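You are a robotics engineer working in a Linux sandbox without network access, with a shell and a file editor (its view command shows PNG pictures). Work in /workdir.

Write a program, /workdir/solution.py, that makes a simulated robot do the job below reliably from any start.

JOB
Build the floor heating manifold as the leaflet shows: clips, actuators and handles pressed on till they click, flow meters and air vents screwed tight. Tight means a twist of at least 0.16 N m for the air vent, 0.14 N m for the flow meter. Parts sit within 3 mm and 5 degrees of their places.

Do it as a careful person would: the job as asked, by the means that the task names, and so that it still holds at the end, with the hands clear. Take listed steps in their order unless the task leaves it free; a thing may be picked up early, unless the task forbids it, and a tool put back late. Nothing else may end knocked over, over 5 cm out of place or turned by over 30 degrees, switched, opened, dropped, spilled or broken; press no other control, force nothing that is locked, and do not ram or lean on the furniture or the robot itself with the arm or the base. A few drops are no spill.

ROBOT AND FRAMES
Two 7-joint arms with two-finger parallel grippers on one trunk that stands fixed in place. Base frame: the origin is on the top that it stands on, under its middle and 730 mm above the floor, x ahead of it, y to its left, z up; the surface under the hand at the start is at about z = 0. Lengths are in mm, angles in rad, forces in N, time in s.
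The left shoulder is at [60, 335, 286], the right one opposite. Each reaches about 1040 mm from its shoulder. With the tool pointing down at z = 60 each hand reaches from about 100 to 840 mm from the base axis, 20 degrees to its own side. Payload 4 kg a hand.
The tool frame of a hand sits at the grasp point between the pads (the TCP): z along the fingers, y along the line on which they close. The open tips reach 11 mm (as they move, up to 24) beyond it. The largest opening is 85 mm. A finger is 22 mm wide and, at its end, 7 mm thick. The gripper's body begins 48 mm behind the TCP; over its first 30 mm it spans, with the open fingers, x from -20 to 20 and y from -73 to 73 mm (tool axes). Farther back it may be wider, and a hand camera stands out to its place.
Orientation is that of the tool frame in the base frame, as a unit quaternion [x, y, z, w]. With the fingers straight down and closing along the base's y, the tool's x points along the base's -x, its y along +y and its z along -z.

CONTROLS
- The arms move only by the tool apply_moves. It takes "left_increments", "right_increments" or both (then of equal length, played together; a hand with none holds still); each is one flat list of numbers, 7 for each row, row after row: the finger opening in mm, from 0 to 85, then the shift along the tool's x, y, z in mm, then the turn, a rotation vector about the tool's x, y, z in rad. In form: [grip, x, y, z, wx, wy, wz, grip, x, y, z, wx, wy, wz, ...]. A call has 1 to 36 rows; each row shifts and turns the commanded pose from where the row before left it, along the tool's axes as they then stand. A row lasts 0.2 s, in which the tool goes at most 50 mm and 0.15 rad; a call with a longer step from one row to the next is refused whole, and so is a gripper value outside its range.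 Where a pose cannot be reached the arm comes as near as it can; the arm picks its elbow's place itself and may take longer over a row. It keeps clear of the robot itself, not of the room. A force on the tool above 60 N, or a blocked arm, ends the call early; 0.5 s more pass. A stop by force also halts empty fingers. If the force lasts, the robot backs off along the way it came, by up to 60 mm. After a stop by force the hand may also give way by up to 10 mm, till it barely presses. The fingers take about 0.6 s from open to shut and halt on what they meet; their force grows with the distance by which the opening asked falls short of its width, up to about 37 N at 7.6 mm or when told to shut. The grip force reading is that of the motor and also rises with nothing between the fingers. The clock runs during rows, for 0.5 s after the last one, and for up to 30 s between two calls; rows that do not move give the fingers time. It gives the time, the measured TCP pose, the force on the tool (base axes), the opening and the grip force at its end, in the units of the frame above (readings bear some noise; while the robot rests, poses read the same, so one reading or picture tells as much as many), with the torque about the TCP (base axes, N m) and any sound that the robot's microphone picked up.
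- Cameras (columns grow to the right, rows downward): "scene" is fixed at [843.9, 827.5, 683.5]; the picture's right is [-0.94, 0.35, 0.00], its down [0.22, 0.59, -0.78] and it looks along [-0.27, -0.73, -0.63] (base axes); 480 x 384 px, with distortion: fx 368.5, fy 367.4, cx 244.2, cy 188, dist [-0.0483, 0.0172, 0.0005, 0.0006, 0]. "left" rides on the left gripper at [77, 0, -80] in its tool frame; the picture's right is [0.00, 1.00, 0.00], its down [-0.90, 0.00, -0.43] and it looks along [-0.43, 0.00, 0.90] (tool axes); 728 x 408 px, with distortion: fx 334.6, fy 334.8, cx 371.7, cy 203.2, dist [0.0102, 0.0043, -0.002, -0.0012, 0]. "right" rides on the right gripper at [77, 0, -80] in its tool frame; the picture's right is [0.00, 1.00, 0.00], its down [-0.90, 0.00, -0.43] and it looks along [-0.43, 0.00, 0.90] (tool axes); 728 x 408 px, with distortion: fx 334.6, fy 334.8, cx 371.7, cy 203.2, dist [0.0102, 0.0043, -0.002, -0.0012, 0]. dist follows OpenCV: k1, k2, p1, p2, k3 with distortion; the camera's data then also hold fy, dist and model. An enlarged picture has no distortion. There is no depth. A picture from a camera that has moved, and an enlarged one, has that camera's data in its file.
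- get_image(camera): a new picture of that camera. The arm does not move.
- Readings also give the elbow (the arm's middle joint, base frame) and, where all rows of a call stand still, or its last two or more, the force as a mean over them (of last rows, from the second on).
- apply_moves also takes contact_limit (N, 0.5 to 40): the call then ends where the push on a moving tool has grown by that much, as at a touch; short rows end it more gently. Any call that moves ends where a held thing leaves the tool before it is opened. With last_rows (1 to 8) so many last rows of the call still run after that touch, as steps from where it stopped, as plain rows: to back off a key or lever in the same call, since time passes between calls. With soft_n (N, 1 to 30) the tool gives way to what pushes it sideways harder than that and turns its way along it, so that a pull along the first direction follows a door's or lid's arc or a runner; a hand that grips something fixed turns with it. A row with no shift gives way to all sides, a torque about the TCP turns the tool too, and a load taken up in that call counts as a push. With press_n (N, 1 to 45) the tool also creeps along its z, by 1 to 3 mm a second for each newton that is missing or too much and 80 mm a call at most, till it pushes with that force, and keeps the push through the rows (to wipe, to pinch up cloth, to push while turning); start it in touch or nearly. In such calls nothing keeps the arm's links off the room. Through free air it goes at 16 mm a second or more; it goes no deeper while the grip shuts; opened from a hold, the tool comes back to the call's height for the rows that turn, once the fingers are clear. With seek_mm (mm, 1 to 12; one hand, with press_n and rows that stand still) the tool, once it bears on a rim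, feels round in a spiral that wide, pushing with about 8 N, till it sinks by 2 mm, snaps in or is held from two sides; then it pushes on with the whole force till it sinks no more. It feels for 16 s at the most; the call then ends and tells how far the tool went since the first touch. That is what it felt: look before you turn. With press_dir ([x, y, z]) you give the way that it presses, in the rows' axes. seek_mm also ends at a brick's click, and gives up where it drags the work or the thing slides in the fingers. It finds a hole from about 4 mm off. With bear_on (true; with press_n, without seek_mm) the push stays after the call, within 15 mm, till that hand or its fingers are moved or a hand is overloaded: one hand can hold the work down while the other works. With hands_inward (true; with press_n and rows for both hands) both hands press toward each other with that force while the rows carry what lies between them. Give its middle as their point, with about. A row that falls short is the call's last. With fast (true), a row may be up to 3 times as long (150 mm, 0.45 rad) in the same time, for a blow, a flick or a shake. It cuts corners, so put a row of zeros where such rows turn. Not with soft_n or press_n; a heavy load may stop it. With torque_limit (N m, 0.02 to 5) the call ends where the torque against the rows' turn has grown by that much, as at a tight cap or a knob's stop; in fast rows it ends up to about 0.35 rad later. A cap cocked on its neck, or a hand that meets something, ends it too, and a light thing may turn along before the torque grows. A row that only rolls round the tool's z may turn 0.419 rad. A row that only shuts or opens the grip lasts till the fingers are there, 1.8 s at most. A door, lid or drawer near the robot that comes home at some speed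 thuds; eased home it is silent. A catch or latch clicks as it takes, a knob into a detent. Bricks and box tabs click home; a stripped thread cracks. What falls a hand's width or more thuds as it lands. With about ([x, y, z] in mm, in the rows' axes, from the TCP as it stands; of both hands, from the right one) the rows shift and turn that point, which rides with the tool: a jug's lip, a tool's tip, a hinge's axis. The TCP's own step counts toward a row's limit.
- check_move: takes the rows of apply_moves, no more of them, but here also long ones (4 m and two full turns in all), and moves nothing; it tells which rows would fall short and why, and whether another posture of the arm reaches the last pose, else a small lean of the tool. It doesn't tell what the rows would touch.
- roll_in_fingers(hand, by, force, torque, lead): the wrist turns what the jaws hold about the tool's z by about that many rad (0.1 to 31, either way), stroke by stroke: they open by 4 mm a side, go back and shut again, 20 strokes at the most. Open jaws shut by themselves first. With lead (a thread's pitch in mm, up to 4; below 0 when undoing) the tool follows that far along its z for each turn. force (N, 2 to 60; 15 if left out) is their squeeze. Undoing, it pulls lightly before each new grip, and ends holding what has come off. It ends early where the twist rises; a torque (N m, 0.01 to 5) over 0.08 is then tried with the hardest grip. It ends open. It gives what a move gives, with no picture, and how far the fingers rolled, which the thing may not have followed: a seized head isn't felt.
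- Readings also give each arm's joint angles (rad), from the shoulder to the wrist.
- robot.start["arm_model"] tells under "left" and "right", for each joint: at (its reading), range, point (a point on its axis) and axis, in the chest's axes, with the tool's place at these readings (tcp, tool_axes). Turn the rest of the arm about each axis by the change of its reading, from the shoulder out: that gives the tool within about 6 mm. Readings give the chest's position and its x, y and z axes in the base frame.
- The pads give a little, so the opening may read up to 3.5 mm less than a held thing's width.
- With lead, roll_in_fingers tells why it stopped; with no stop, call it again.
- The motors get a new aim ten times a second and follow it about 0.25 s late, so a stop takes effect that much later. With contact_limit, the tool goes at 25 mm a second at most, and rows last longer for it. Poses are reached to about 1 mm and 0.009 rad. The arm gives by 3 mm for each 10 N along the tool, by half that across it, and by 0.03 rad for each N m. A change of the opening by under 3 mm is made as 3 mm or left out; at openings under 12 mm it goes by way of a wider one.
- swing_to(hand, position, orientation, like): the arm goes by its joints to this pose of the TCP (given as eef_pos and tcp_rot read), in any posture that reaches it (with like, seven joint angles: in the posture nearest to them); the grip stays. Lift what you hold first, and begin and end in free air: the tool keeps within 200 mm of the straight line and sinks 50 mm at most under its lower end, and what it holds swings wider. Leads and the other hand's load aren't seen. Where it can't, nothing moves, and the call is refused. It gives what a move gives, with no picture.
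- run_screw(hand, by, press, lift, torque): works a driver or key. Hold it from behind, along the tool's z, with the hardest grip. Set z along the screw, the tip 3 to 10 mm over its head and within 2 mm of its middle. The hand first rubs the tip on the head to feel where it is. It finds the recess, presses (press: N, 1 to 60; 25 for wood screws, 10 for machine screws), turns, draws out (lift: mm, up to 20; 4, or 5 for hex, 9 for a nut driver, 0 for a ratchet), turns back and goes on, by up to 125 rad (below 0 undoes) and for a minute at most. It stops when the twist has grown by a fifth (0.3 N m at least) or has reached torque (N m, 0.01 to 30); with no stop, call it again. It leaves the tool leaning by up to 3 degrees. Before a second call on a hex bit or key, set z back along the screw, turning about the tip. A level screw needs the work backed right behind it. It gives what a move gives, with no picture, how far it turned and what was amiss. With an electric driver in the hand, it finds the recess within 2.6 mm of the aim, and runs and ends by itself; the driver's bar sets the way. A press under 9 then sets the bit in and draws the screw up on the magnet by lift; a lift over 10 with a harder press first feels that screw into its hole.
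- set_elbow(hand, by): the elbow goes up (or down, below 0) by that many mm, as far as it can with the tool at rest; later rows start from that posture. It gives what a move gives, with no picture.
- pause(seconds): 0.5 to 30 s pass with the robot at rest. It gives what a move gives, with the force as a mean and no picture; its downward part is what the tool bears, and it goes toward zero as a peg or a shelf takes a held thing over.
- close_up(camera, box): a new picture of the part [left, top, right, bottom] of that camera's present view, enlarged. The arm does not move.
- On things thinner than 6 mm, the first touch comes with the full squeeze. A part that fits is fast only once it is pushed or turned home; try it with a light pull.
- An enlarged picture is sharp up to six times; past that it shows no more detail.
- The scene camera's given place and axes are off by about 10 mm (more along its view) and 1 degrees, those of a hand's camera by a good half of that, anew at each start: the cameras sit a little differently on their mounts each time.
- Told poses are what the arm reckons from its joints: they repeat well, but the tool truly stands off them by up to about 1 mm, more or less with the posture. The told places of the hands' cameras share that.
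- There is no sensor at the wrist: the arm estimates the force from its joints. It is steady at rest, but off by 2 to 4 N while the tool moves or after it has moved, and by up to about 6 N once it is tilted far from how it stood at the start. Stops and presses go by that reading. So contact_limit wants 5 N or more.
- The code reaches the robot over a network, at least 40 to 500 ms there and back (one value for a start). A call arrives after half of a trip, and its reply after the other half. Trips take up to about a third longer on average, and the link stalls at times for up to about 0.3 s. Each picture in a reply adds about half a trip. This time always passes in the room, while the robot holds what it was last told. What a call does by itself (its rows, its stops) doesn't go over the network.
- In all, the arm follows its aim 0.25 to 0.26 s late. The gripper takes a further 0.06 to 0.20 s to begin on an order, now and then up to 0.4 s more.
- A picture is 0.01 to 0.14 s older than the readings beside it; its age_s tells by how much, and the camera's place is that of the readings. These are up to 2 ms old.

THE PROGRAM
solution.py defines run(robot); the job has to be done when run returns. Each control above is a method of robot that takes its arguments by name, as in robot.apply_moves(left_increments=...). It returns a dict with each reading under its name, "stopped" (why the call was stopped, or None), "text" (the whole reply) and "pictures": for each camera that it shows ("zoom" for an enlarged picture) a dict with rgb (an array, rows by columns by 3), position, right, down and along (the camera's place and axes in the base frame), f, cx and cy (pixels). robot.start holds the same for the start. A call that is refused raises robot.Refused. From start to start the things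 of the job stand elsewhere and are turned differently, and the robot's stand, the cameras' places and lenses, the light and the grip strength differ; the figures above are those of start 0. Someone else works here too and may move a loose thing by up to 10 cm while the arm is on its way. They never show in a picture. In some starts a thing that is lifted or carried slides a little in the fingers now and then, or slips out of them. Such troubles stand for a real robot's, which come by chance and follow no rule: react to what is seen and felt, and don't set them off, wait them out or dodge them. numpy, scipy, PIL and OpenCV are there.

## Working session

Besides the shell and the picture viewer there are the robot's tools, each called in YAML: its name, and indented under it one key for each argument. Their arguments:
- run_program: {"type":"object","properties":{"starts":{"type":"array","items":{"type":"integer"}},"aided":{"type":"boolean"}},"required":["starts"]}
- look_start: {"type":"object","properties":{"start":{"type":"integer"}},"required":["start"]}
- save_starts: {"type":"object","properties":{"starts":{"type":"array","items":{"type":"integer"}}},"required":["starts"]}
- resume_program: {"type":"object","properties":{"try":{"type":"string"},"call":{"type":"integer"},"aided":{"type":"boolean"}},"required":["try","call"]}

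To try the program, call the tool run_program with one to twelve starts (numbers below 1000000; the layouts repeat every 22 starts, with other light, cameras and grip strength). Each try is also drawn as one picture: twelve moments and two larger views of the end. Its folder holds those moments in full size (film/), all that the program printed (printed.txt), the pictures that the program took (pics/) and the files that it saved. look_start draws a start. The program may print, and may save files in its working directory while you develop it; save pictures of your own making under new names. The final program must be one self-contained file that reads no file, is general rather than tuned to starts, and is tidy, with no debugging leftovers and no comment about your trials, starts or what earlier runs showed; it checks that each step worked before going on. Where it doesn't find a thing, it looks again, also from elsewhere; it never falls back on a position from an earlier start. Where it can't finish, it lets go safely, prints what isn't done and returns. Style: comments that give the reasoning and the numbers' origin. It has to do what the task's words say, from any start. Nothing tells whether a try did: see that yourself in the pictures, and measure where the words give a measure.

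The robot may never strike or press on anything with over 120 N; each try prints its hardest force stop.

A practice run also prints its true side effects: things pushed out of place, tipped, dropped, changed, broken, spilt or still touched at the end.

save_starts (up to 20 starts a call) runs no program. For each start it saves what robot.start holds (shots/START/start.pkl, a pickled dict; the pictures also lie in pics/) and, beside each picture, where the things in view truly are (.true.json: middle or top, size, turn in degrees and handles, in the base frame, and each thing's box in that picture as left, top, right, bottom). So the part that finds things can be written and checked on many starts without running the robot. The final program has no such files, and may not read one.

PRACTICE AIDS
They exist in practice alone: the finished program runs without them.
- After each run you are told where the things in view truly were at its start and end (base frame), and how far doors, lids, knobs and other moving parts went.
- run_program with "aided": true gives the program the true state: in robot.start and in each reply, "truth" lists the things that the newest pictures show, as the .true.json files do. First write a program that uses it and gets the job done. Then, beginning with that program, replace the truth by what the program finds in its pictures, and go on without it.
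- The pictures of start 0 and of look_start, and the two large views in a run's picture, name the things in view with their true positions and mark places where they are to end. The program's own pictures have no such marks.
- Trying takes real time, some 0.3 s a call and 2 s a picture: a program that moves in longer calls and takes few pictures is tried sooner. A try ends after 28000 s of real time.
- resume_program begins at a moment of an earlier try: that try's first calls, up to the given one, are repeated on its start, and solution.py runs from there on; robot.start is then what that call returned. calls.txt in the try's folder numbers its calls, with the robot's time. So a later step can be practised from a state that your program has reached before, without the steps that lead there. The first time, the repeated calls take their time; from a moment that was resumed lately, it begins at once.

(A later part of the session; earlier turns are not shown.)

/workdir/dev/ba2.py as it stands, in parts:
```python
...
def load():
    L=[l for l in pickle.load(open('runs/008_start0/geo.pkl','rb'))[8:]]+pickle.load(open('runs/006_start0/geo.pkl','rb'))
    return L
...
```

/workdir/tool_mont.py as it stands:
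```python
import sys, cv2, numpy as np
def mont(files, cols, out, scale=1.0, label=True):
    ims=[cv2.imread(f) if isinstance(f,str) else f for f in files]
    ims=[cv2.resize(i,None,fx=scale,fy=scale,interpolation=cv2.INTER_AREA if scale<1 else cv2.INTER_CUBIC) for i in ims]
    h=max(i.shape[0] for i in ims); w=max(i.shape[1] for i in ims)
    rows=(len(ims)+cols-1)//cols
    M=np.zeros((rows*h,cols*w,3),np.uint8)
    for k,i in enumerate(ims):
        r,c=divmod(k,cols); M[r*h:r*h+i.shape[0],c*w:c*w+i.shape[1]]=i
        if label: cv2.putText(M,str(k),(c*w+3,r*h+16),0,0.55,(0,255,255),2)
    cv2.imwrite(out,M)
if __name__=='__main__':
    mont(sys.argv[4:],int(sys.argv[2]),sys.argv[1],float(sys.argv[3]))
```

View /workdir/v/m1.png

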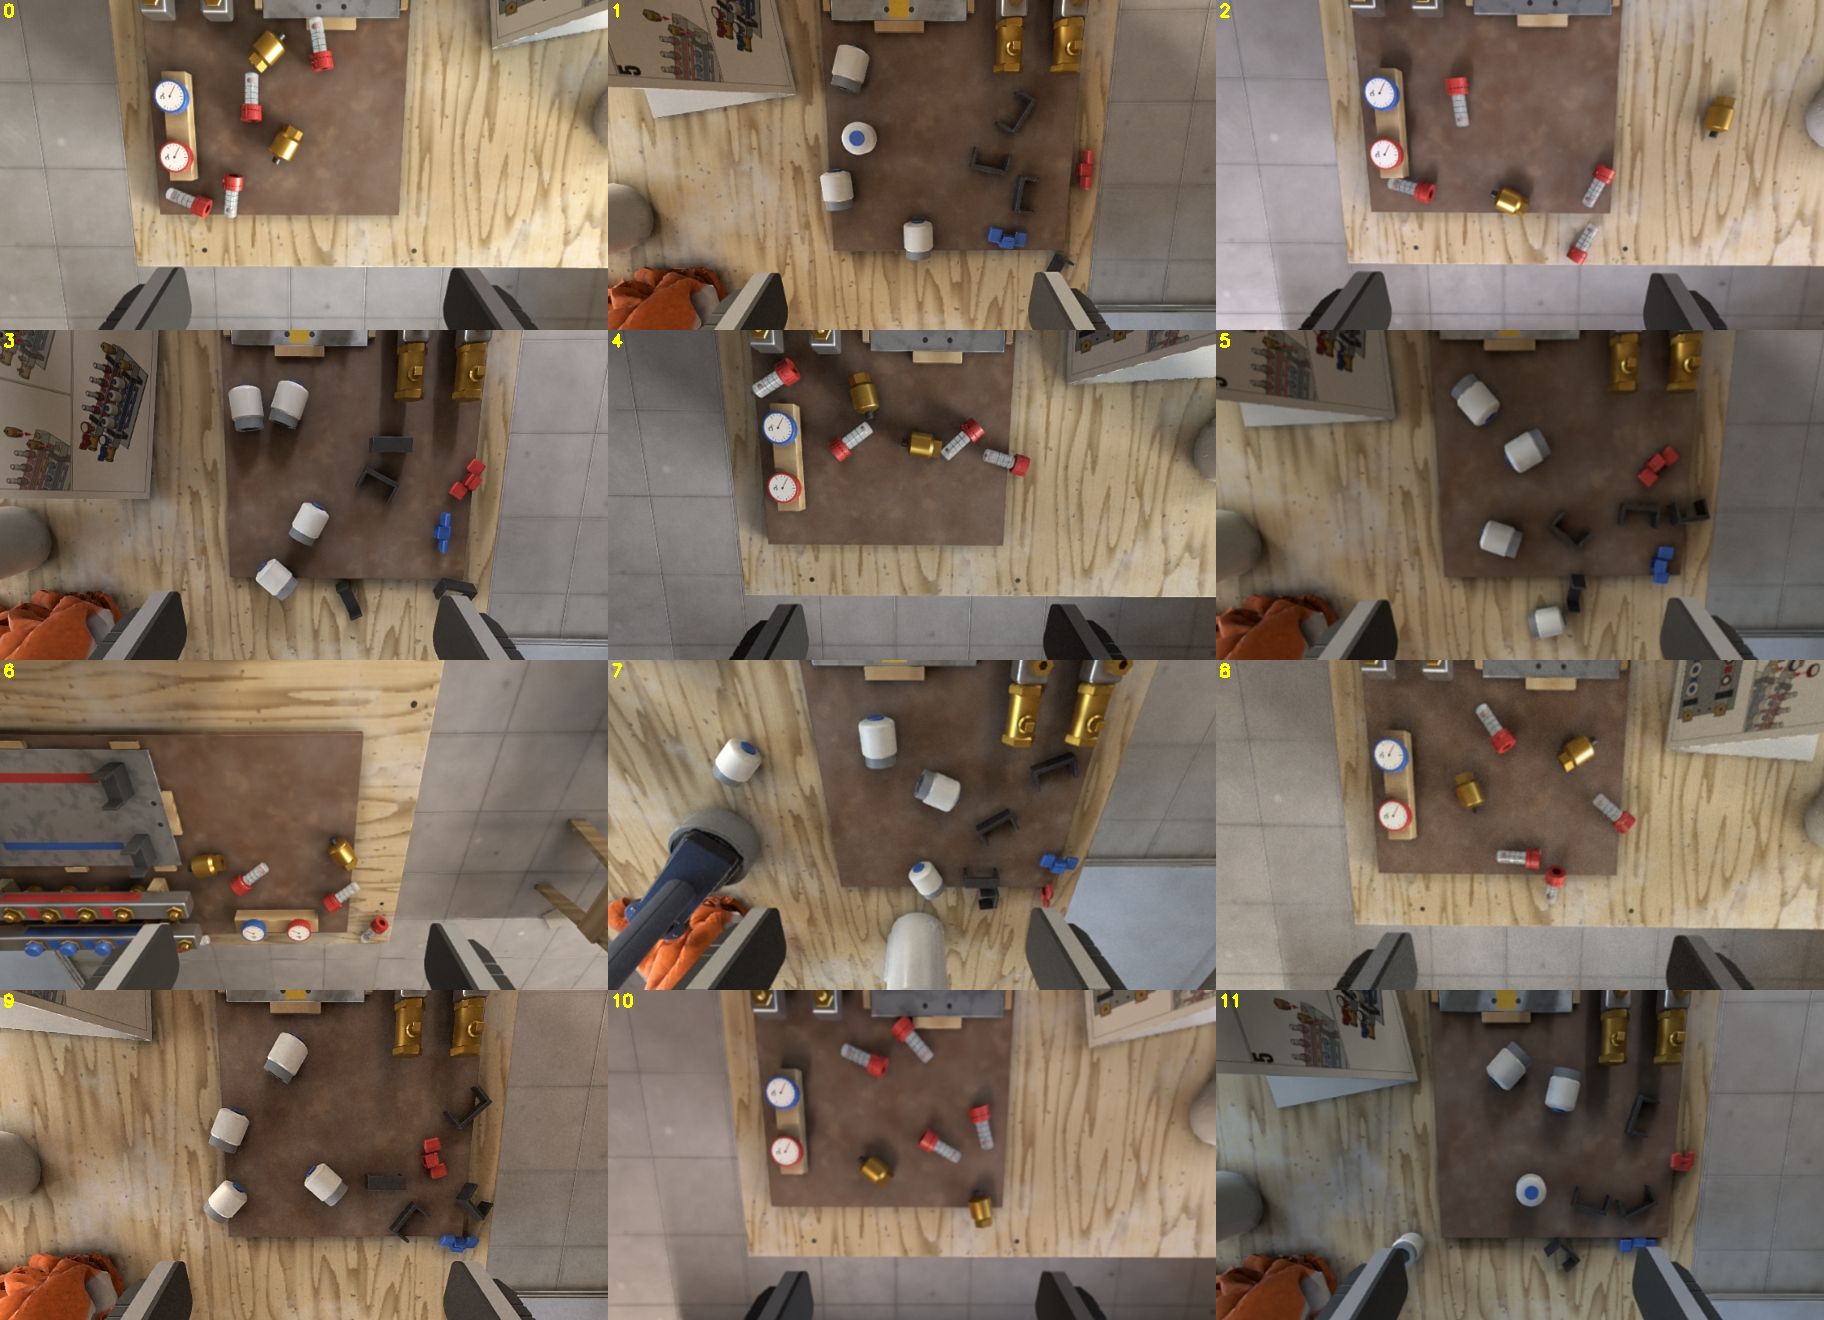

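```bash
cd /workdir; cat > dev/10_geom.py <<'E'
# ---------------------------------------------------------------------------------------------
# Frames and solids.  Lengths are in mm, poses are 4 x 4 matrices.
# ---------------------------------------------------------------------------------------------

X, Y, Z = np.eye(3)


def unit(v):
    v = np.asarray(v, float)
    return v / np.linalg.norm(v, axis=-1, keepdims=True)


def wrap(angle):
    return (angle + np.pi) % (2 * np.pi) - np.pi


def pose(p=(0, 0, 0), R=np.eye(3)):
    T = np.eye(4)
    T[:3, :3], T[:3, 3] = R, p
    return T


def shift(x=0.0, y=0.0, z=0.0):
    return pose((x, y, z))


def turn(axis, angle=1.0):
    return pose(R=cv2.Rodrigues(np.asarray(axis, float) * angle)[0])


def nudge(x):
    """The pose of a shift x[:3] and a rotation vector x[3:]."""
    return pose(x[:3], turn(x[3:6])[:3, :3])


def inv(T):
    return pose(-T[:3, :3].T @ T[:3, 3], T[:3, :3].T)


def apply(T, points):
    return np.asarray(points, float) @ T[:3, :3].T + T[:3, 3]


def rotvec(T):
    return Rotation.from_matrix(T[:3, :3]).as_rotvec()


def yaw_of(T):
    return np.arctan2(T[1, 0], T[0, 0])


def angle_between(a, b):
    return np.arccos(np.clip(unit(a) @ unit(b), -1, 1))


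def tip_onto(a, b):
    """The shortest turn that takes direction a to direction b."""
    axis = np.cross(a, b)
    if np.linalg.norm(axis) < 1e-9:
        axis = np.cross(a, [0.3, 0.5, 0.8])
    return turn(unit(axis), angle_between(a, b))


def box(xs, ys, zs, edge=0.0):
    """Corner points of a box whose edges are rounded with the radius edge."""
    lo, hi = np.sort([xs, ys, zs], axis=1).T
    signs = np.array(list(itertools.product((-1, 1), repeat=3)))
    corners = (lo + hi) / 2 + signs * ((hi - lo) / 2 - edge)
    if not edge:
        return corners
    octant = unit([v for v in itertools.product((0, 1), repeat=3) if any(v)])
    return (corners[:, None] + edge * signs[:, None] * octant).reshape(-1, 3)


def lathe(profile, at=(0, 0), sides=24, phase=0.0):
    """Corner points of a solid turned about an upright axis; profile is a list of (radius, z)."""
    a = phase + np.arange(sides) * 2 * np.pi / sides
    return np.array([(at[0] + r * np.cos(t), at[1] + r * np.sin(t), z) for r, z in profile for t in a])


def hexagon(across_flats, zs, at=(0, 0), phase=np.pi / 6):
    return lathe([(across_flats / np.sqrt(3), z) for z in zs], at, 6, phase)


class Shape:
    """A union of convex solids, each given as (colour, corner points).

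    A solid of colour None hides things and takes up room, but its outline isn't looked for.
    """

    def __init__(self, solids):
        self.solids = solids
        self.colours = [colour for colour, _ in solids]
        self.corners = np.vstack([points for _, points in solids])
        self.first_corner = np.cumsum([0] + [len(points) for _, points in solids])
        faces = [np.unique(ConvexHull(points).equations.round(5), axis=0) for _, points in solids]
        self.faces = np.vstack(faces).astype(np.float32)
        self.first_face = np.cumsum([0] + [len(f) for f in faces])[:-1]
        self.middle = (self.corners.min(0) + self.corners.max(0)) / 2
        self.radius = np.linalg.norm(self.corners - self.middle, axis=1).max()

    def cast(self, origin, rays):
        """For each ray, the multiple of it at which it meets the shape (inf: never) and the solid."""
        slope = rays.astype(np.float32) @ self.faces[:, :3].T
        slope[slope == 0] = 1e-9
        t = -(self.faces @ np.append(origin, 1).astype(np.float32)) / slope
        enter = np.maximum.reduceat(np.where(slope < 0, t, -np.inf), self.first_face, axis=1)
        leave = np.minimum.reduceat(np.where(slope > 0, t, np.inf), self.first_face, axis=1)
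        enter[(enter > leave) | (enter < 0)] = np.inf
        return enter.min(1), np.where(np.isfinite(enter.min(1)), enter.argmin(1), -1)

    def gap(self, points):
        """Distance from points to the shape: below 0 inside, and a little short near corners."""
        d = points.astype(np.float32) @ self.faces[:, :3].T + self.faces[:, 3]
        return np.maximum.reduceat(d, self.first_face, axis=1).min(1)
E
cat > dev/00_head.py <<'E'
import functools
import itertools

import cv2
import numpy as np
from scipy.spatial import ConvexHull, cKDTree
from scipy.spatial.transform import Rotation
E
cat > dev/dimfit.py <<'E'
# dev only: fit dimensions of parametrised shapes on calibrated views
import sys,pickle
exec(open('dev/00_head.py').read()); exec(open('dev/10_geom.py').read())
from scipy.optimize import least_squares
from tool_mont import mont
np.set_printoptions(precision=2,suppress=True,linewidth=170)
class V:
    def __init__(s,name,pic,x):
        s.name=name
        M=np.array([pic['right'],pic['down'],pic['along']]).T; u,_,v=np.linalg.svd(M)
        s.T=pose(pic['position'],u@v)@nudge(x); s.f=pic['f']; s.c=np.array([pic['cx'],pic['cy']]); rgb=pic['rgb']
        if 'dist' in pic:
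            K=np.array([[s.f,0,s.c[0]],[0,pic['fy'],s.c[1]],[0,0,1]]); K2=K.copy(); K2[1,1]=s.f
            rgb=cv2.undistort(rgb,K,np.array(pic['dist']),None,K2)
        s.rgb=rgb; s.log=np.log(cv2.GaussianBlur(rgb.astype('f4'),(0,0),0.8)+15)
    def px(s,q): return s.c+s.f*q[...,:2]/q[...,2:]
def outline(sh,C,v,spacing=6):
    q=apply(C,sh.corners)
    if q[:,2].min()<20: return None
    uv=v.px(q); I=[];J=[];W=[];S=[];N=[]
    for k,col in enumerate(sh.colours):
        if col is None: continue
        a=sh.first_corner[k]; h=cv2.convexHull(uv[a:sh.first_corner[k+1]].astype('f4'),returnPoints=False)[:,0]+a
        h2=np.roll(h,-1); e=uv[h2]-uv[h]; L=np.linalg.norm(e,axis=1); cum=np.r_[0,np.cumsum(L)]
        s=np.arange(spacing/2,cum[-1],spacing); i=np.searchsorted(cum,s)-1
        I.append(h[i]);J.append(h2[i]);W.append((s-cum[i])/L[i]);S.append(np.full(len(s),k));N.append(np.c_[e[i,1],-e[i,0]]/L[i,None])
    I,J,W,S,N=map(np.concatenate,(I,J,W,S,N))
    p=v.px(q[I]*(1-W[:,None])+q[J]*W[:,None]); ok=(p>8).all(1)&(p<[720,400]).all(1)
    I,J,W,S,N,p=[a[ok] for a in (I,J,W,S,N,p)]
    if len(I)<5: return None
    Ci=inv(C); hit=[sh.cast(Ci[:3,3],np.c_[(p+d*N-v.c)/v.f,np.ones(len(p))]@Ci[:3,:3].T)[1] for d in (-1.0,2.0)]
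    cols=np.array([str(c) for c in sh.colours]+['-'])
    ok=(hit[0]==S)&(cols[hit[1]]!=cols[S])
    if ok.sum()<5: return None
    return [a[ok] for a in (I,J,W,S,N,p)]
def search(v,p,N,sig):
    L=int(np.ceil(2.5*sig))+2; s=np.arange(-L,L+1); T=N[:,::-1]*[1,-1]
    prof=sum(cv2.remap(v.log,(p[:,None]+s[:,None]*N[:,None]+t*T[:,None]).astype('f4'),None,cv2.INTER_LINEAR,borderMode=cv2.BORDER_REPLICATE) for t in (-1.5,0,1.5))/3
    g=np.linalg.norm(prof[:,2:]-prof[:,:-2],axis=2); a,b,c=g[:,:-2],g[:,1:-1],g[:,2:]
    off=s[2:-2]+0.5*(a-c)/np.minimum(a-2*b+c,-1e-6)
    w=np.where((b>=a)&(b>c),b*b/(b*b+0.15**2)*np.exp(-0.5*(off/sig)**2),0); k=w.argmax(1); r=np.arange(len(p))
    return np.where(w[r,k]>0,off[r,k],0),w[r,k]
def fit(build,par,free,insts,views,sigs=(2,1.5,1,0.7,0.5,0.4,0.3),vshift=0.3,show=None,cols=4,scale=0.66):
    # insts: list of poses; views: list of (inst index, V)
    par=dict(par); insts=list(insts); sh2=np.zeros((len(views),2))
    for sig in sigs:
        sh=Shape(build(par)); obs=[]
        for k,(i,v) in enumerate(views):
            C=inv(v.T)@insts[i]; o=outline(sh,shift(*sh2[k])@C,v)
            if o is None: continue
            I,J,W,S,N,p=o; sc=v.f/np.linalg.norm(apply(C,sh.middle)); off,w=search(v,p,N,max(1,sig*sc))
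            obs.append((k,i,v,I,J,W[:,None],N,p+off[:,None]*N,np.sqrt(w)/sc))
        n=len(free); m=len(insts)
        def res(x):
            P=np.vstack([s[1] for s in build({**par,**{f:par[f]+d for f,d in zip(free,x)}})]); out=[]
            for k,i,v,I,J,W,N,t,w in obs:
                T=insts[i]@nudge(x[n+6*i:n+6*i+6]*[1,1,1,.02,.02,.02]); d=sh2[k]+x[n+6*m+2*k:][:2]
                out.append(((v.px(apply(shift(*d)@inv(v.T)@T,P[I]*(1-W)+P[J]*W))-t)*N).sum(1)*w)
            return np.concatenate(out+[x[:n+6*m]*0.2,(sh2.ravel()+x[n+6*m:])*0.4/vshift])
        r=least_squares(res,np.zeros(n+6*m+2*len(views)),loss='soft_l1',f_scale=max(sig/2,0.15),max_nfev=4); x=r.x
        for f,d in zip(free,x): par[f]+=d
        insts=[T@nudge(x[n+6*i:n+6*i+6]*[1,1,1,.02,.02,.02]) for i,T in enumerate(insts)]; sh2+=x[n+6*m:].reshape(-1,2)
    print({f:round(float(par[f]),2) for f in free},'med',np.median(np.abs(r.fun)).round(3),'vs',np.abs(sh2).mean().round(2))
    for T in insts: print('  at',T[:3,3],'mid',apply(T,sh.middle),'z',T[:3,2],'x',T[:3,0])
    if show:
        sh=Shape(build(par)); ims=[]
        for k,(i,v) in enumerate(views):
            o=outline(sh,shift(*sh2[k])@inv(v.T)@insts[i],v,5)
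            if o is None: continue
            im=v.rgb[:,:,::-1].copy()
            for p in o[5]: cv2.circle(im,tuple(np.round(p*16).astype(int)),16,(0,255,0),-1,cv2.LINE_AA,4)
            ims.append(im)
        mont(ims[:cols*3],cols,show,scale)
    return par,insts
ALL=[V(*v) for v in pickle.load(open('dev/views0.pkl','rb'))]
def seeing(P,fmin=700,margin=60):
    out=[]
    for v in ALL:
        q=apply(inv(v.T),P); p=v.px(q)
        if v.f>fmin and q[2]>0 and (p>margin).all() and (p<np.array([728,408])-margin).all(): out.append(v)
    return out
def lying(mid,axis,h): return pose(mid)@tip_onto(Z,unit(axis))@shift(z=-h)
E
cat > dev/d1.py <<'E'
exec(open('dev/dimfit.py').read())
def vent(p): return [(None,lathe([(11,0),(11,p['h1'])])),('brass',lathe([(11,p['h1']),(p['r'],p['h2']),(p['r'],p['h3']),(p['r']-1,p['h3']+1.5),(5,p['h4'])])),('dark',lathe([(p['rc'],p['h4']-1),(p['rc'],49),(p['rc']-1,50)]))]
P=[554,279,30]; vs=seeing(P); print(len(vs))
fit(vent,dict(h1=12,h2=15,h3=39,h4=43,r=15,rc=4.5),['h2','h3','h4','r','rc'],[lying(P,[-.37,.93,0],25)],[(0,v) for v in vs],show='v/a1.png')
def meter(p): return [('red',lathe([(p['r'],0),(p['r'],p['h'])])),('glass',lathe([(p['rg'],p['h']),(p['rg'],p['H']-1),(p['rg']-1,p['H'])]))]
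P=[421,269,26]; vs=seeing(P); print(len(vs))
fit(meter,dict(r=12.5,h=18,rg=8,H=56),['r','h','rg','H'],[lying(P,[.98,-.15,-.12],28)],[(0,v) for v in vs],show='v/a2.png')
def act(p): return [('grey',lathe([(p['rc'],0),(p['rc'],p['h1'])])),('white',lathe([(p['r']-1,p['h1']),(p['r'],p['h1']+1.5),(p['r'],p['h2']),(p['r2'],p['h3']),(9,p['h4'])])),('blue',lathe([(p['rb'],47),(p['rb'],50)]))]
Ps=[[485,-222,40],[497,-413,19]]
fit(act,dict(rc=16.5,h1=12,r=19,h2=42,r2=16,h3=46.5,h4=48.5,rb=8),['rc','h1','r','h2','r2','h4','rb'],[lying(Ps[0],Z,25),lying(Ps[1],[1,0,0],25)],[(i,v) for i in (0,1) for v in seeing(Ps[i])[:6]],show='v/a3.png')
mont(['v/a1.png'],1,'v/m1.png',0.8,False)
cv2.imwrite('v/m1.png',np.vstack([cv2.imread('v/a1.png')[:269],cv2.imread('v/a2.png')[:269],cv2.imread('v/a3.png')]))
E
time PYTHONPATH=. python3 dev/d1.py
```

```text
Traceback (most recent call last):
  File "/workdir/dev/d1.py", line 1, in <module>
    exec(open('dev/dimfit.py').read())
    ~~~~^^^^^^^^^^^^^^^^^^^^^^^^^^^^^^
  File "<string>", line 3, in <module>
  File "<string>", line 4, in <module>
ModuleNotFoundError: No module named 'cv2'

real	0m0.037s
user	0m0.036s
sys	0m0.000s
```

View /workdir/v/m1.png

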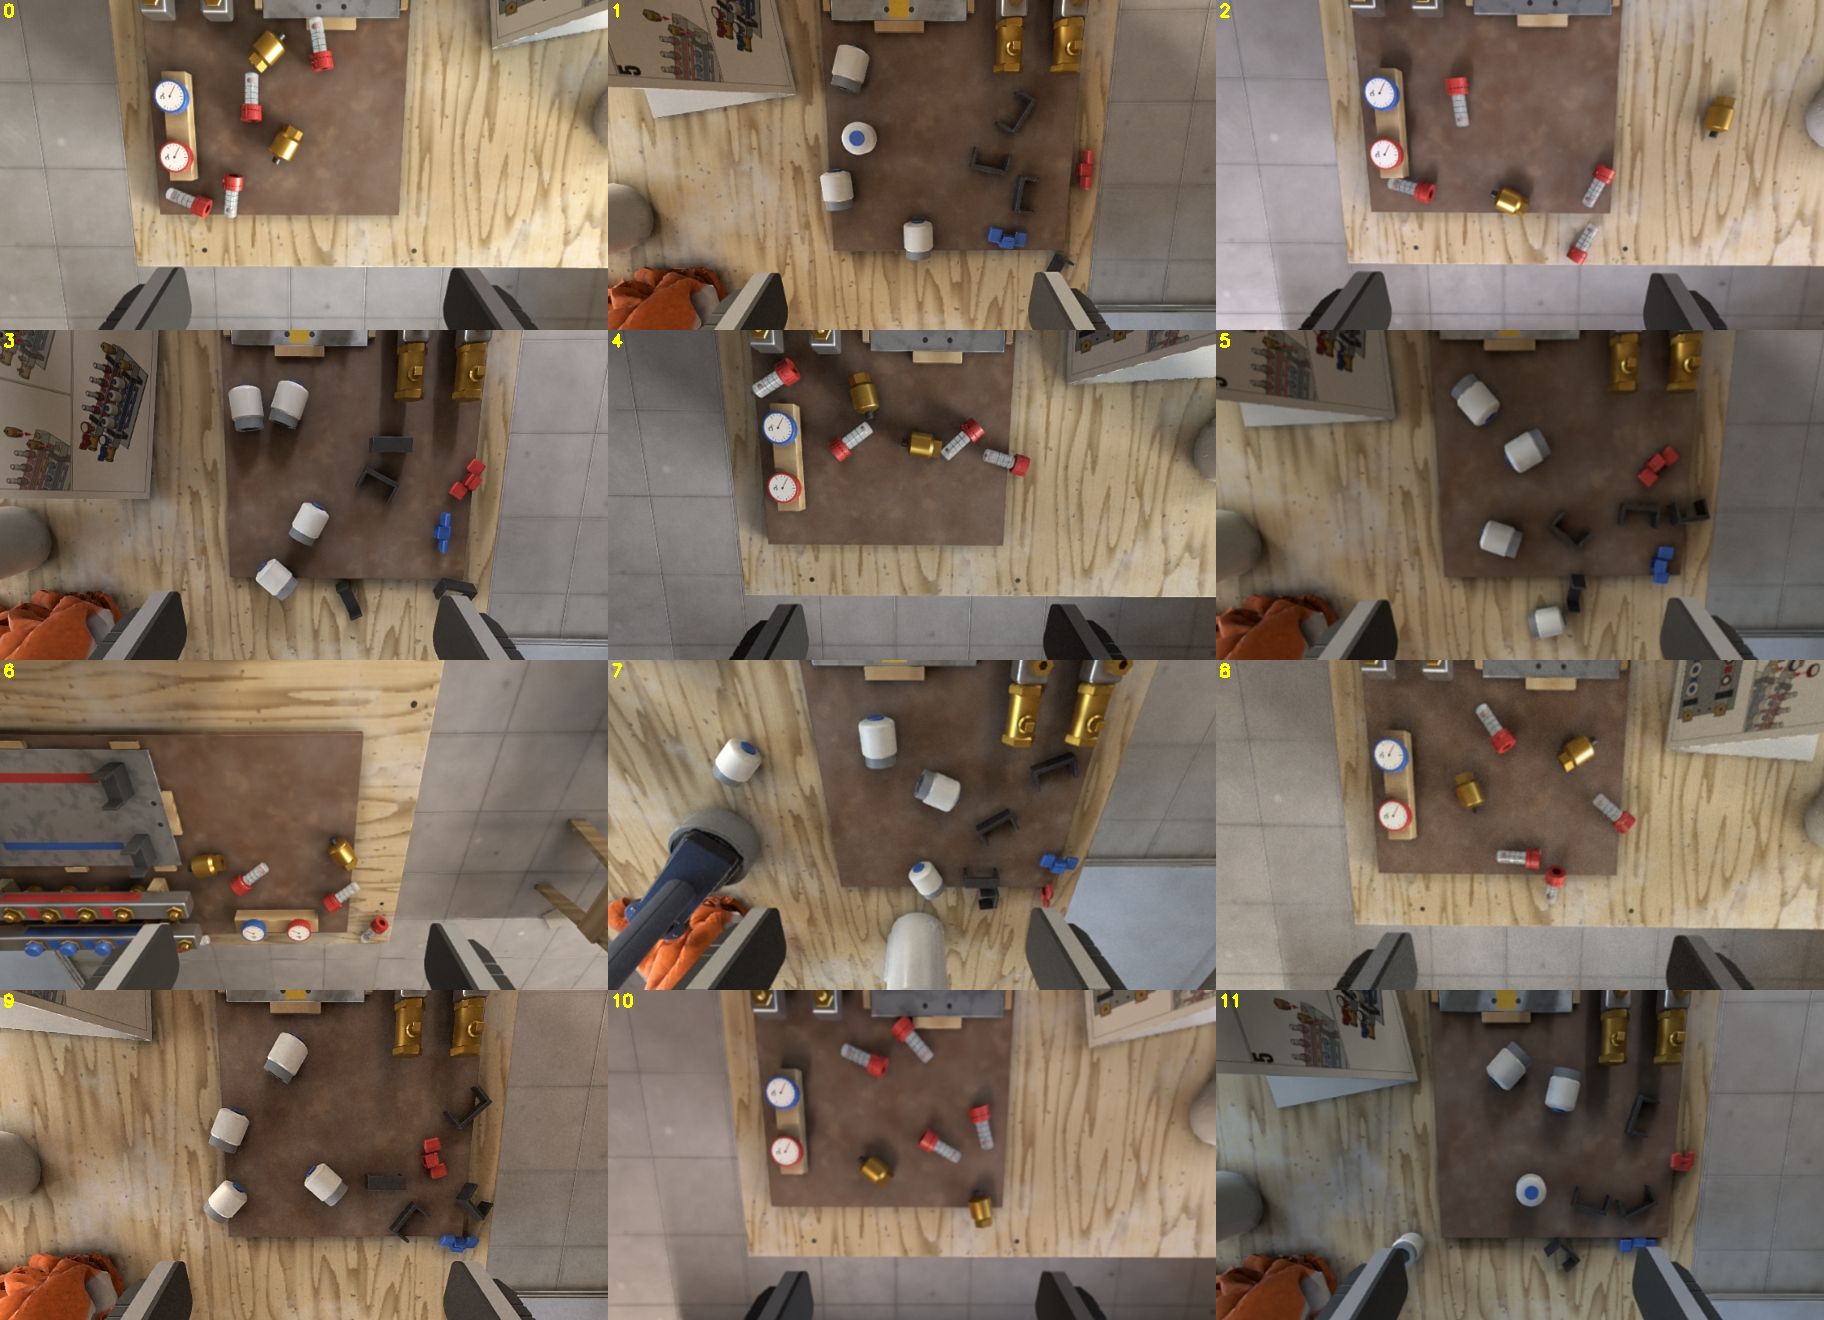

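```bash
cd /workdir; sed -i 's/^import sys,pickle/import sys,pickle; sys.path.insert(0,".")/' dev/dimfit.py; time python3 dev/d1.py
```

```text
7
{'h2': 13.39, 'h3': 36.77, 'h4': 42.69, 'r': 15.01, 'rc': 4.83} med 0.065 vs 0.24
  at [564.17 256.65  29.02] mid [554.17 279.56  28.79] z [-0.4   0.92 -0.01] x [0.83 0.37 0.42]
3
{'r': 12.46, 'h': 19.0, 'rg': 8.01, 'H': 55.56} med 0.069 vs 0.08
  at [393.92 271.69  31.  ] mid [421.31 268.47  27.55] z [ 0.99 -0.12 -0.12] x [-0.1   0.16 -0.98]
{'rc': 17.04, 'h1': 11.2, 'r': 19.0, 'h2': 42.52, 'r2': 15.07, 'h4': 47.06, 'rb': 8.78} med 0.06 vs 0.08
  at [ 485.47 -222.1    15.03] mid [ 485.51 -222.14   40.03] z [ 0. -0.  1.] x [ 1.   -0.01 -0.  ]
  at [ 472.66 -414.3    19.01] mid [ 497.64 -413.16   18.68] z [ 1.    0.05 -0.01] x [-0.01 -0.04 -1.  ]
real	0m4.671s
user	0m6.131s
sys	0m0.748s
```

View /workdir/v/m1.png

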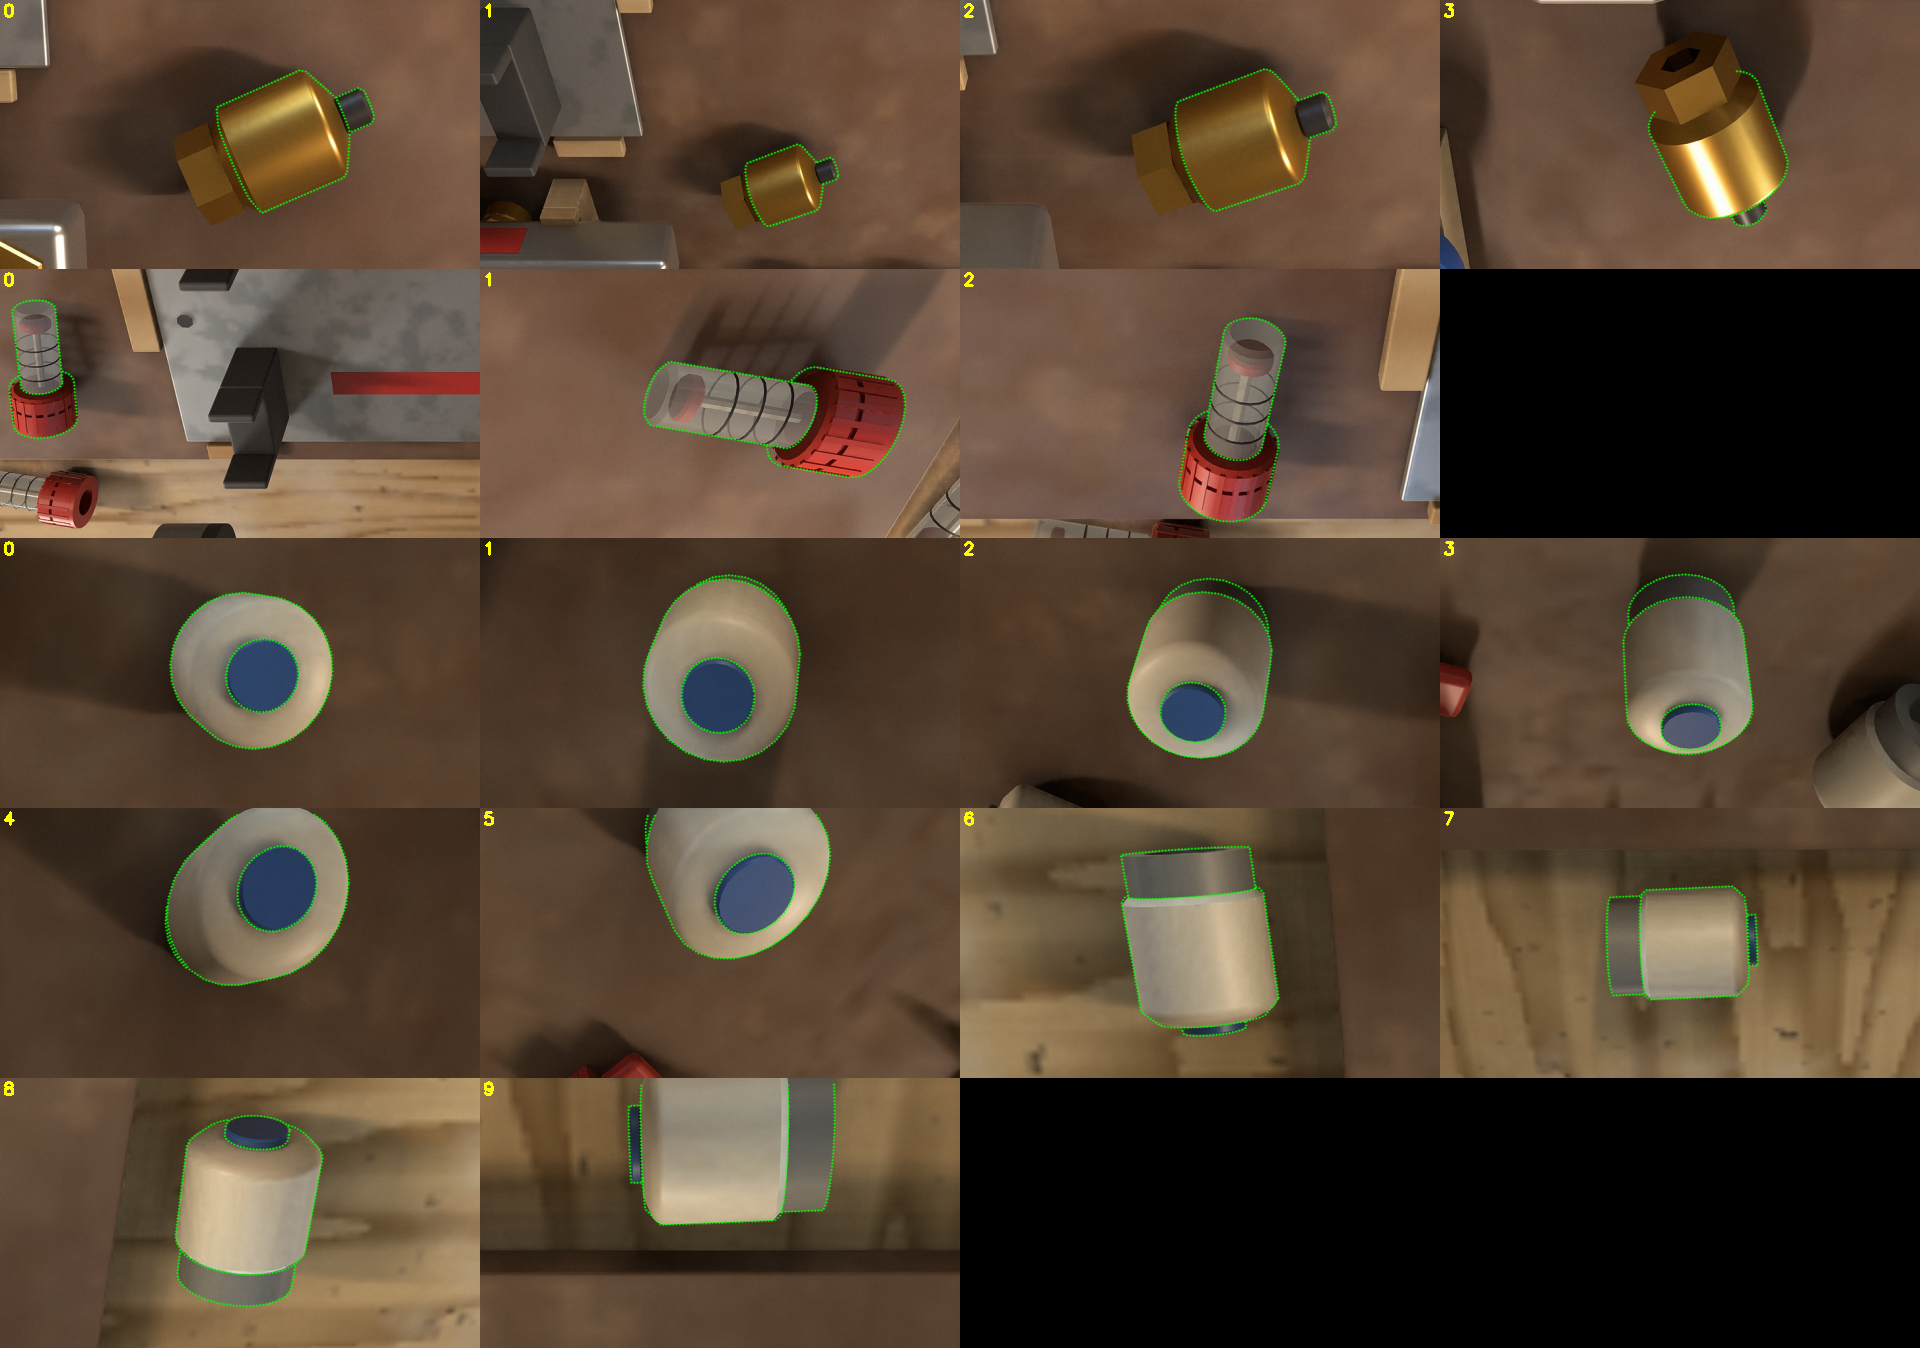

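```bash
cd /workdir; cat > dev/d2.py <<'E'
exec(open('dev/dimfit.py').read())
def clip(p): return [('dark',box((-p['w'],p['w']),(-p['o'],p['o']),(p['h'],p['H']),0.7))]+[('dark',box((-p['w'],p['w']),(s*p['i'],s*p['o2']),(0,p['h']+0.5),0.7)) for s in (-1,1)]
P=[593,-297,24]; vs=seeing(P,margin=90); print(len(vs))
a=np.radians(69); y=np.array([np.cos(a),np.sin(a),0]); z=np.array([np.sin(a),-np.cos(a),0])
T=pose(P,np.c_[np.cross(y,z),y,z])@shift(z=-14)
fit(clip,dict(w=9,o=24,o2=24,i=20.5,h=24,H=28),['w','o','o2','i','h','H'],[T],[(0,v) for v in vs],show='v/a1.png')
def handle(p,c='red'): return [(c,box((-p['a'],p['a']),(-p['a'],p['a']),(0,p['h0']),0.6)),(c,box((-p['a'],p['a']),(-p['a'],p['a']),(p['h0']-.1,p['h']),1.5))]+[(c,box((s*p['x0'],s*p['x1']),(-p['t'],p['t']),(p['z0'],p['z1']),p['e'])) for s in (-1,1)]
par=dict(a=8,h0=10,h=14,x0=8,x1=25,t=3.5,z0=6,z1=24,e=2.5)
def search_pose(sh,P,vs,mask):
    best=[]
    rng=np.random.default_rng(0); Rs=Rotation.random(6000,random_state=1).as_matrix()
    pts=rng.uniform(sh.corners.min(0),sh.corners.max(0),(1500,3)); pts=pts[sh.gap(pts)<0]; c=pts.mean(0); pts=pts[:150]-c
    A=np.zeros((3,3));b=np.zeros(3);Ms=[]
    for v in vs:
        m=mask(v).astype('u1'); n,lab,st,ce=cv2.connectedComponentsWithStats(m); q=v.px(apply(inv(v.T),P)); k=1+np.argmin(np.linalg.norm(ce[1:]-q,axis=1)+1000*(st[1:,4]<800))
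        d=unit(v.T[:3,:3]@np.r_[(ce[k]-v.c)/v.f,1]); Q=np.eye(3)-np.outer(d,d); A+=Q; b+=Q@v.T[:3,3]; Ms.append(cv2.GaussianBlur((lab==k).astype('f4'),(0,0),5))
    P=np.linalg.solve(A,b); sc=0
    for v,m in zip(vs,Ms): sc=sc+cv2.remap(m,v.px(apply(inv(v.T),P+pts@Rs.transpose(0,2,1))).astype('f4'),None,cv2.INTER_LINEAR).mean(1)
    return pose(P,Rs[sc.argmax()])@shift(*-c)
sh=Shape(handle(par)); Ps=[[590,-195,24],[690,-290,20]]; VS=[seeing(P,margin=90) for P in Ps]
Ts=[search_pose(sh,Ps[0],VS[0],lambda v:v.log[...,0]-v.log[...,1]>0.7),search_pose(sh,Ps[1],VS[1],lambda v:v.log[...,2]-v.log[...,0]>0.3)]
fit(handle,par,list(par),Ts,[(i,v) for i in (0,1) for v in VS[i][:4]],sigs=(3,2,2,1.5,1,.7,.5,.4,.3),show='v/a2.png')
def th(p): return [('ring',lathe([(p['r'],p['h0']),(p['r'],p['h1']),(p['r']-1.2,32)],sides=32)),('face',lathe([(p['rf'],32),(p['rf'],32.1)],sides=32))]
Ps=[[642,313,36],[642,383,36]]
fit(th,dict(r=19,h0=19,h1=30.8,rf=16),['r','h0','rf'],[shift(*P[:2],20) for P in Ps],[(i,v) for i in (0,1) for v in seeing(Ps[i])[:4]],show='v/a3.png')
cv2.imwrite('v/m1.png',np.vstack([cv2.imread('v/a1.png')[:269],cv2.imread('v/a2.png'),cv2.imread('v/a3.png')[:269]]))
E
python3 dev/d2.py
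```

```text
10
{'w': 8.89, 'o': 23.84, 'o2': 23.94, 'i': 20.47, 'h': 22.29, 'H': 27.75} med 0.05 vs 0.12
  at [ 580.25 -291.85   24.17] mid [ 593.1  -297.04   23.97] z [ 0.93 -0.37 -0.01] x [-0.01  0.01 -1.  ]
{'a': 8.58, 'h0': 9.11, 'h': 14.26, 'x0': 8.71, 'x1': 25.88, 't': 5.06, 'z0': 3.92, 'z1': 23.28, 'e': 3.01} med 0.083 vs 0.15
  at [ 575.93 -213.84   20.26] mid [ 579.71 -203.01   22.27] z [0.32 0.93 0.17] x [-0.95  0.33  0.02]
  at [ 677.22 -288.01   11.67] mid [ 682.12 -293.38   20.76] z [ 0.42 -0.46  0.78] x [ 0.8   0.6  -0.08]
{'r': 19.01, 'h0': 19.94, 'rf': 16.07} med 0.057 vs 0.21
  at [642.49 313.64  19.97] mid [642.39 313.57  45.97] z [-0. -0.  1.] x [1.   0.01 0.  ]
  at [642.49 383.7   19.95] mid [642.39 383.58  45.95] z [-0. -0.  1.] x [1. 0. 0.]
```

View /workdir/v/m1.png

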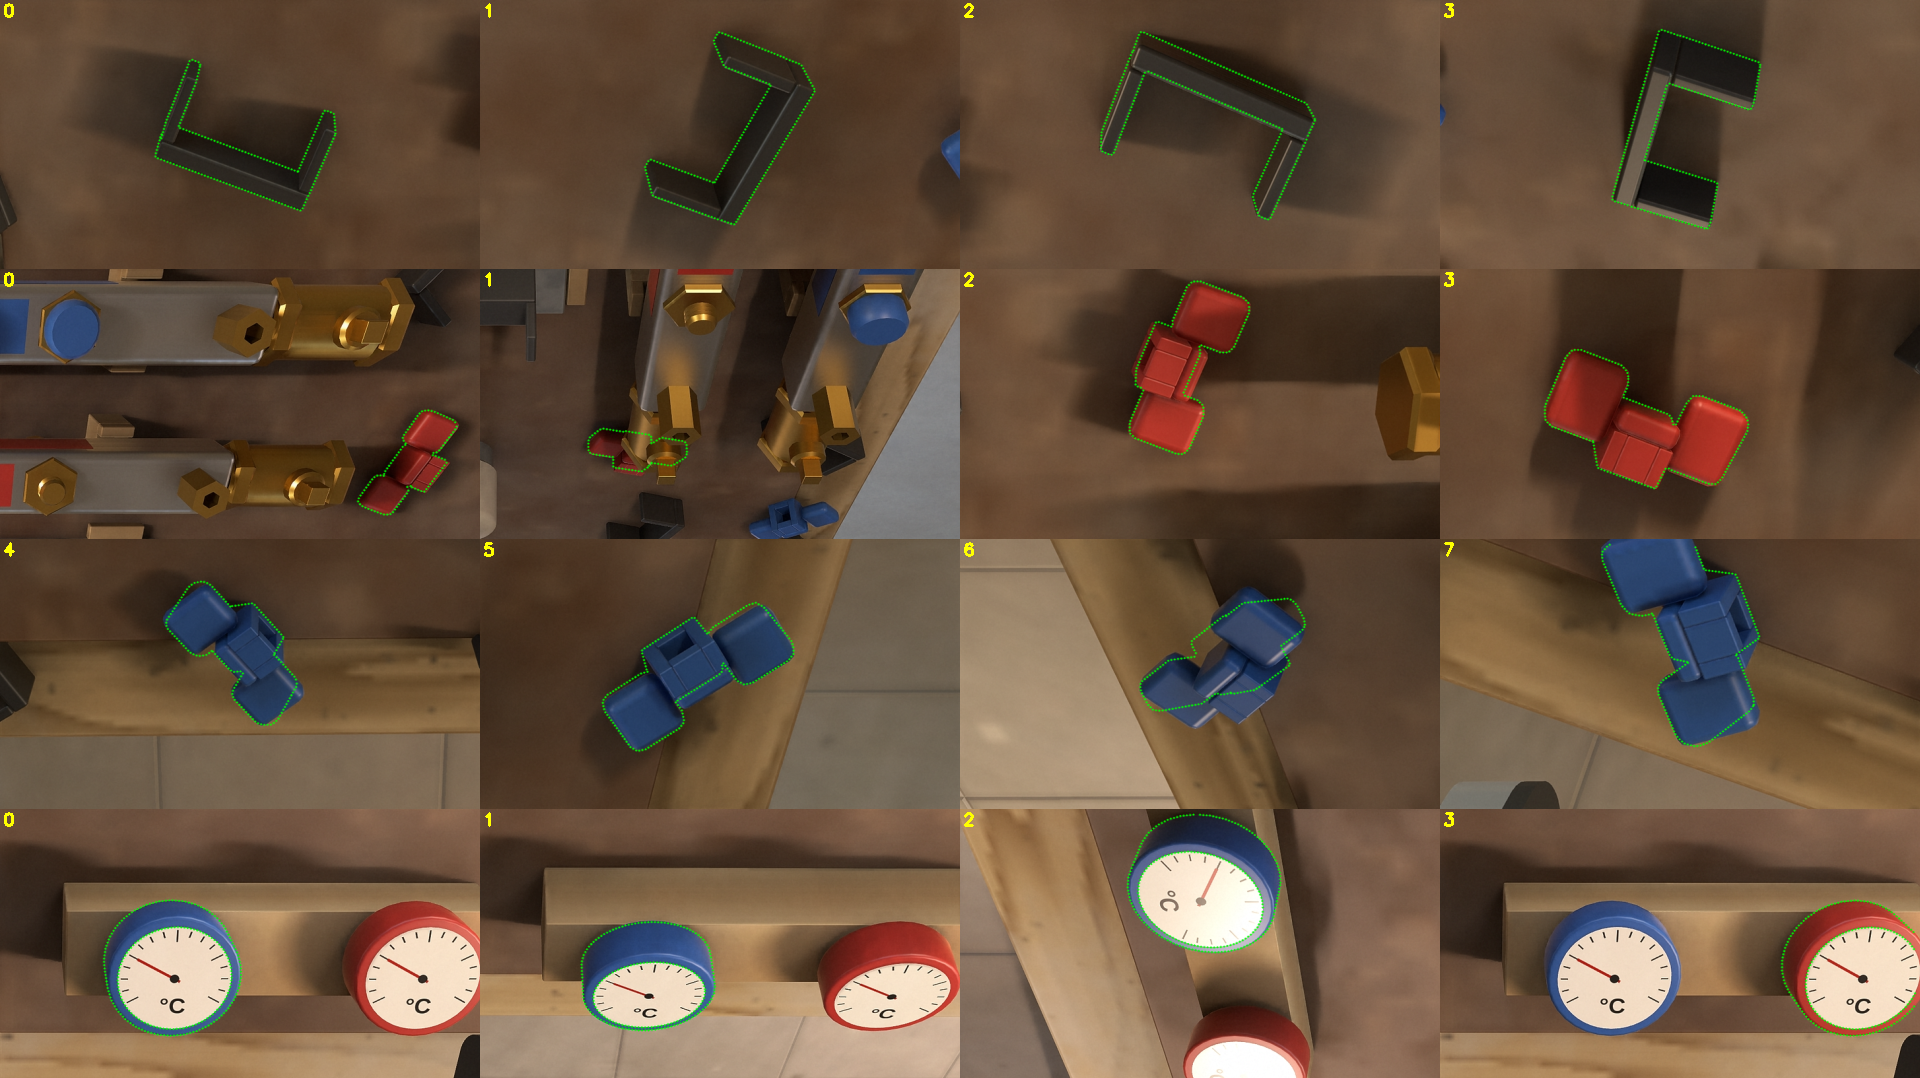

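```bash
cd /workdir; cat > dev/d3.py <<'E'
exec(open('dev/dimfit.py').read())
def handle(p,c='red'): return [(c,box((-p['a'],p['a']),(-p['a'],p['a']),(0,p['h0']),0.6)),(c,box((-p['a'],p['a']),(-p['a'],p['a']),(p['h0']-.1,p['h']),1.5))]+[(c,box((s*p['x0'],s*p['x1']),(-p['t'],p['t']),(p['z0'],p['z1']),p['e'])) for s in (-1,1)]
par=dict(a=8,h0=11,h=15,x0=8,x1=26,t=3.5,z0=5,z1=24,e=2.5)
def fr(mid,z,x):
    z=unit(z); x=unit(x-z*(z@x)); return pose(mid,np.c_[x,np.cross(z,x),z])@shift(z=-12)
Ps=[[580,-203,22],[682,-293,20]]; VS=[seeing(P,margin=90)[2:] if i==0 else seeing(P,margin=90) for i,P in enumerate(Ps)]
Ts=[fr([579.7,-203,22.3],[.32,.93,.1],np.array([-.95,.33,0])),fr([683,-294,20],[.58,-.81,-0.2],np.array([.8,.58,-.25]))]
fit(handle,par,list(par),Ts,[(i,v) for i in (0,1) for v in VS[i][:4]],sigs=(3,3,2,2,1.5,1,.7,.5,.4,.3),show='v/a2.png')
def plate(p):
    s=[('plate',box((-p['L'],p['L']),(-p['W'],p['W']),(0,3)))]
    s+=[(c,box((-p['sl'],p['sl']),(k*p['sv']-p['sw'],k*p['sv']+p['sw']),(3,3.05))) for c,k in (('red',1),('blue',-1))]
    s+=[('yellow',box((p['t0'],p['t1']),(-12,12),(3,3.05)))]
    for a in (-1,1):
        s+=[('hole',lathe([(3.4,3),(3.4,3.05)],(a*p['hu'],b*15),8)) for b in (-1,1)]
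        for b in (-1,1):
            us=(a*p['su']-p['w'],a*p['su']+p['w']); v=b*p['sv2']
            s+=[('dark',box(us,(v-p['o'],v+p['o']),(3,p['h']),0.6))]+[('dark',box(us,(v+k*p['i'],v+k*p['o']),(p['h']-1,p['H']),0.6)) for k in (-1,1)]
    return s
par=dict(L=150,W=82,sl=80,sv=48,sw=6,t0=-148,t1=-124,hu=139,su=111,w=9,sv2=48,o=19.7,i=16,h=25,H=45)
T=pose([454,68.3,15])@turn(Z,np.pi/2)
vs=[v for v in ALL[:40] if v.name.startswith('sad')]
fit(plate,par,list(par),[T],[(0,v) for v in vs[4:16]+vs[:4]+vs[16:]],sigs=(3,3,2,2,1.5,1,.7,.5,.4,.3),show='v/a1.png')
cv2.imwrite('v/m1.png',np.vstack([cv2.imread('v/a2.png')[269:],cv2.imread('v/a1.png')]))
E
python3 dev/d3.py
```

```text
{'a': 8.49, 'h0': 11.02, 'h': 15.93, 'x0': 8.4, 'x1': 26.0, 't': 3.87, 'z0': 3.96, 'z1': 24.13, 'e': 3.1} med 0.046 vs 0.05
  at [ 575.48 -214.29   23.75] mid [ 579.53 -202.93   23.8 ] z [0.34 0.94 0.  ] x [-0.94  0.34  0.01]
  at [ 674.13 -282.78   23.43] mid [ 681.7  -292.17   23.5 ] z [ 0.63 -0.78  0.01] x [0.78 0.63 0.  ]
{'L': 149.98, 'W': 81.78, 'sl': 80.18, 'sv': 48.12, 'sw': 6.03, 't0': -147.27, 't1': -123.37, 'hu': 138.48, 'su': 110.2, 'w': 8.86, 'sv2': 48.09, 'o': 19.52, 'i': 15.72, 'h': 30.93, 'H': 48.91} med 0.052 vs 0.06
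  at [454.    68.08  15.73] mid [454.06  68.1   40.15] z [0. 0. 1.] x [-0.  1. -0.]
```

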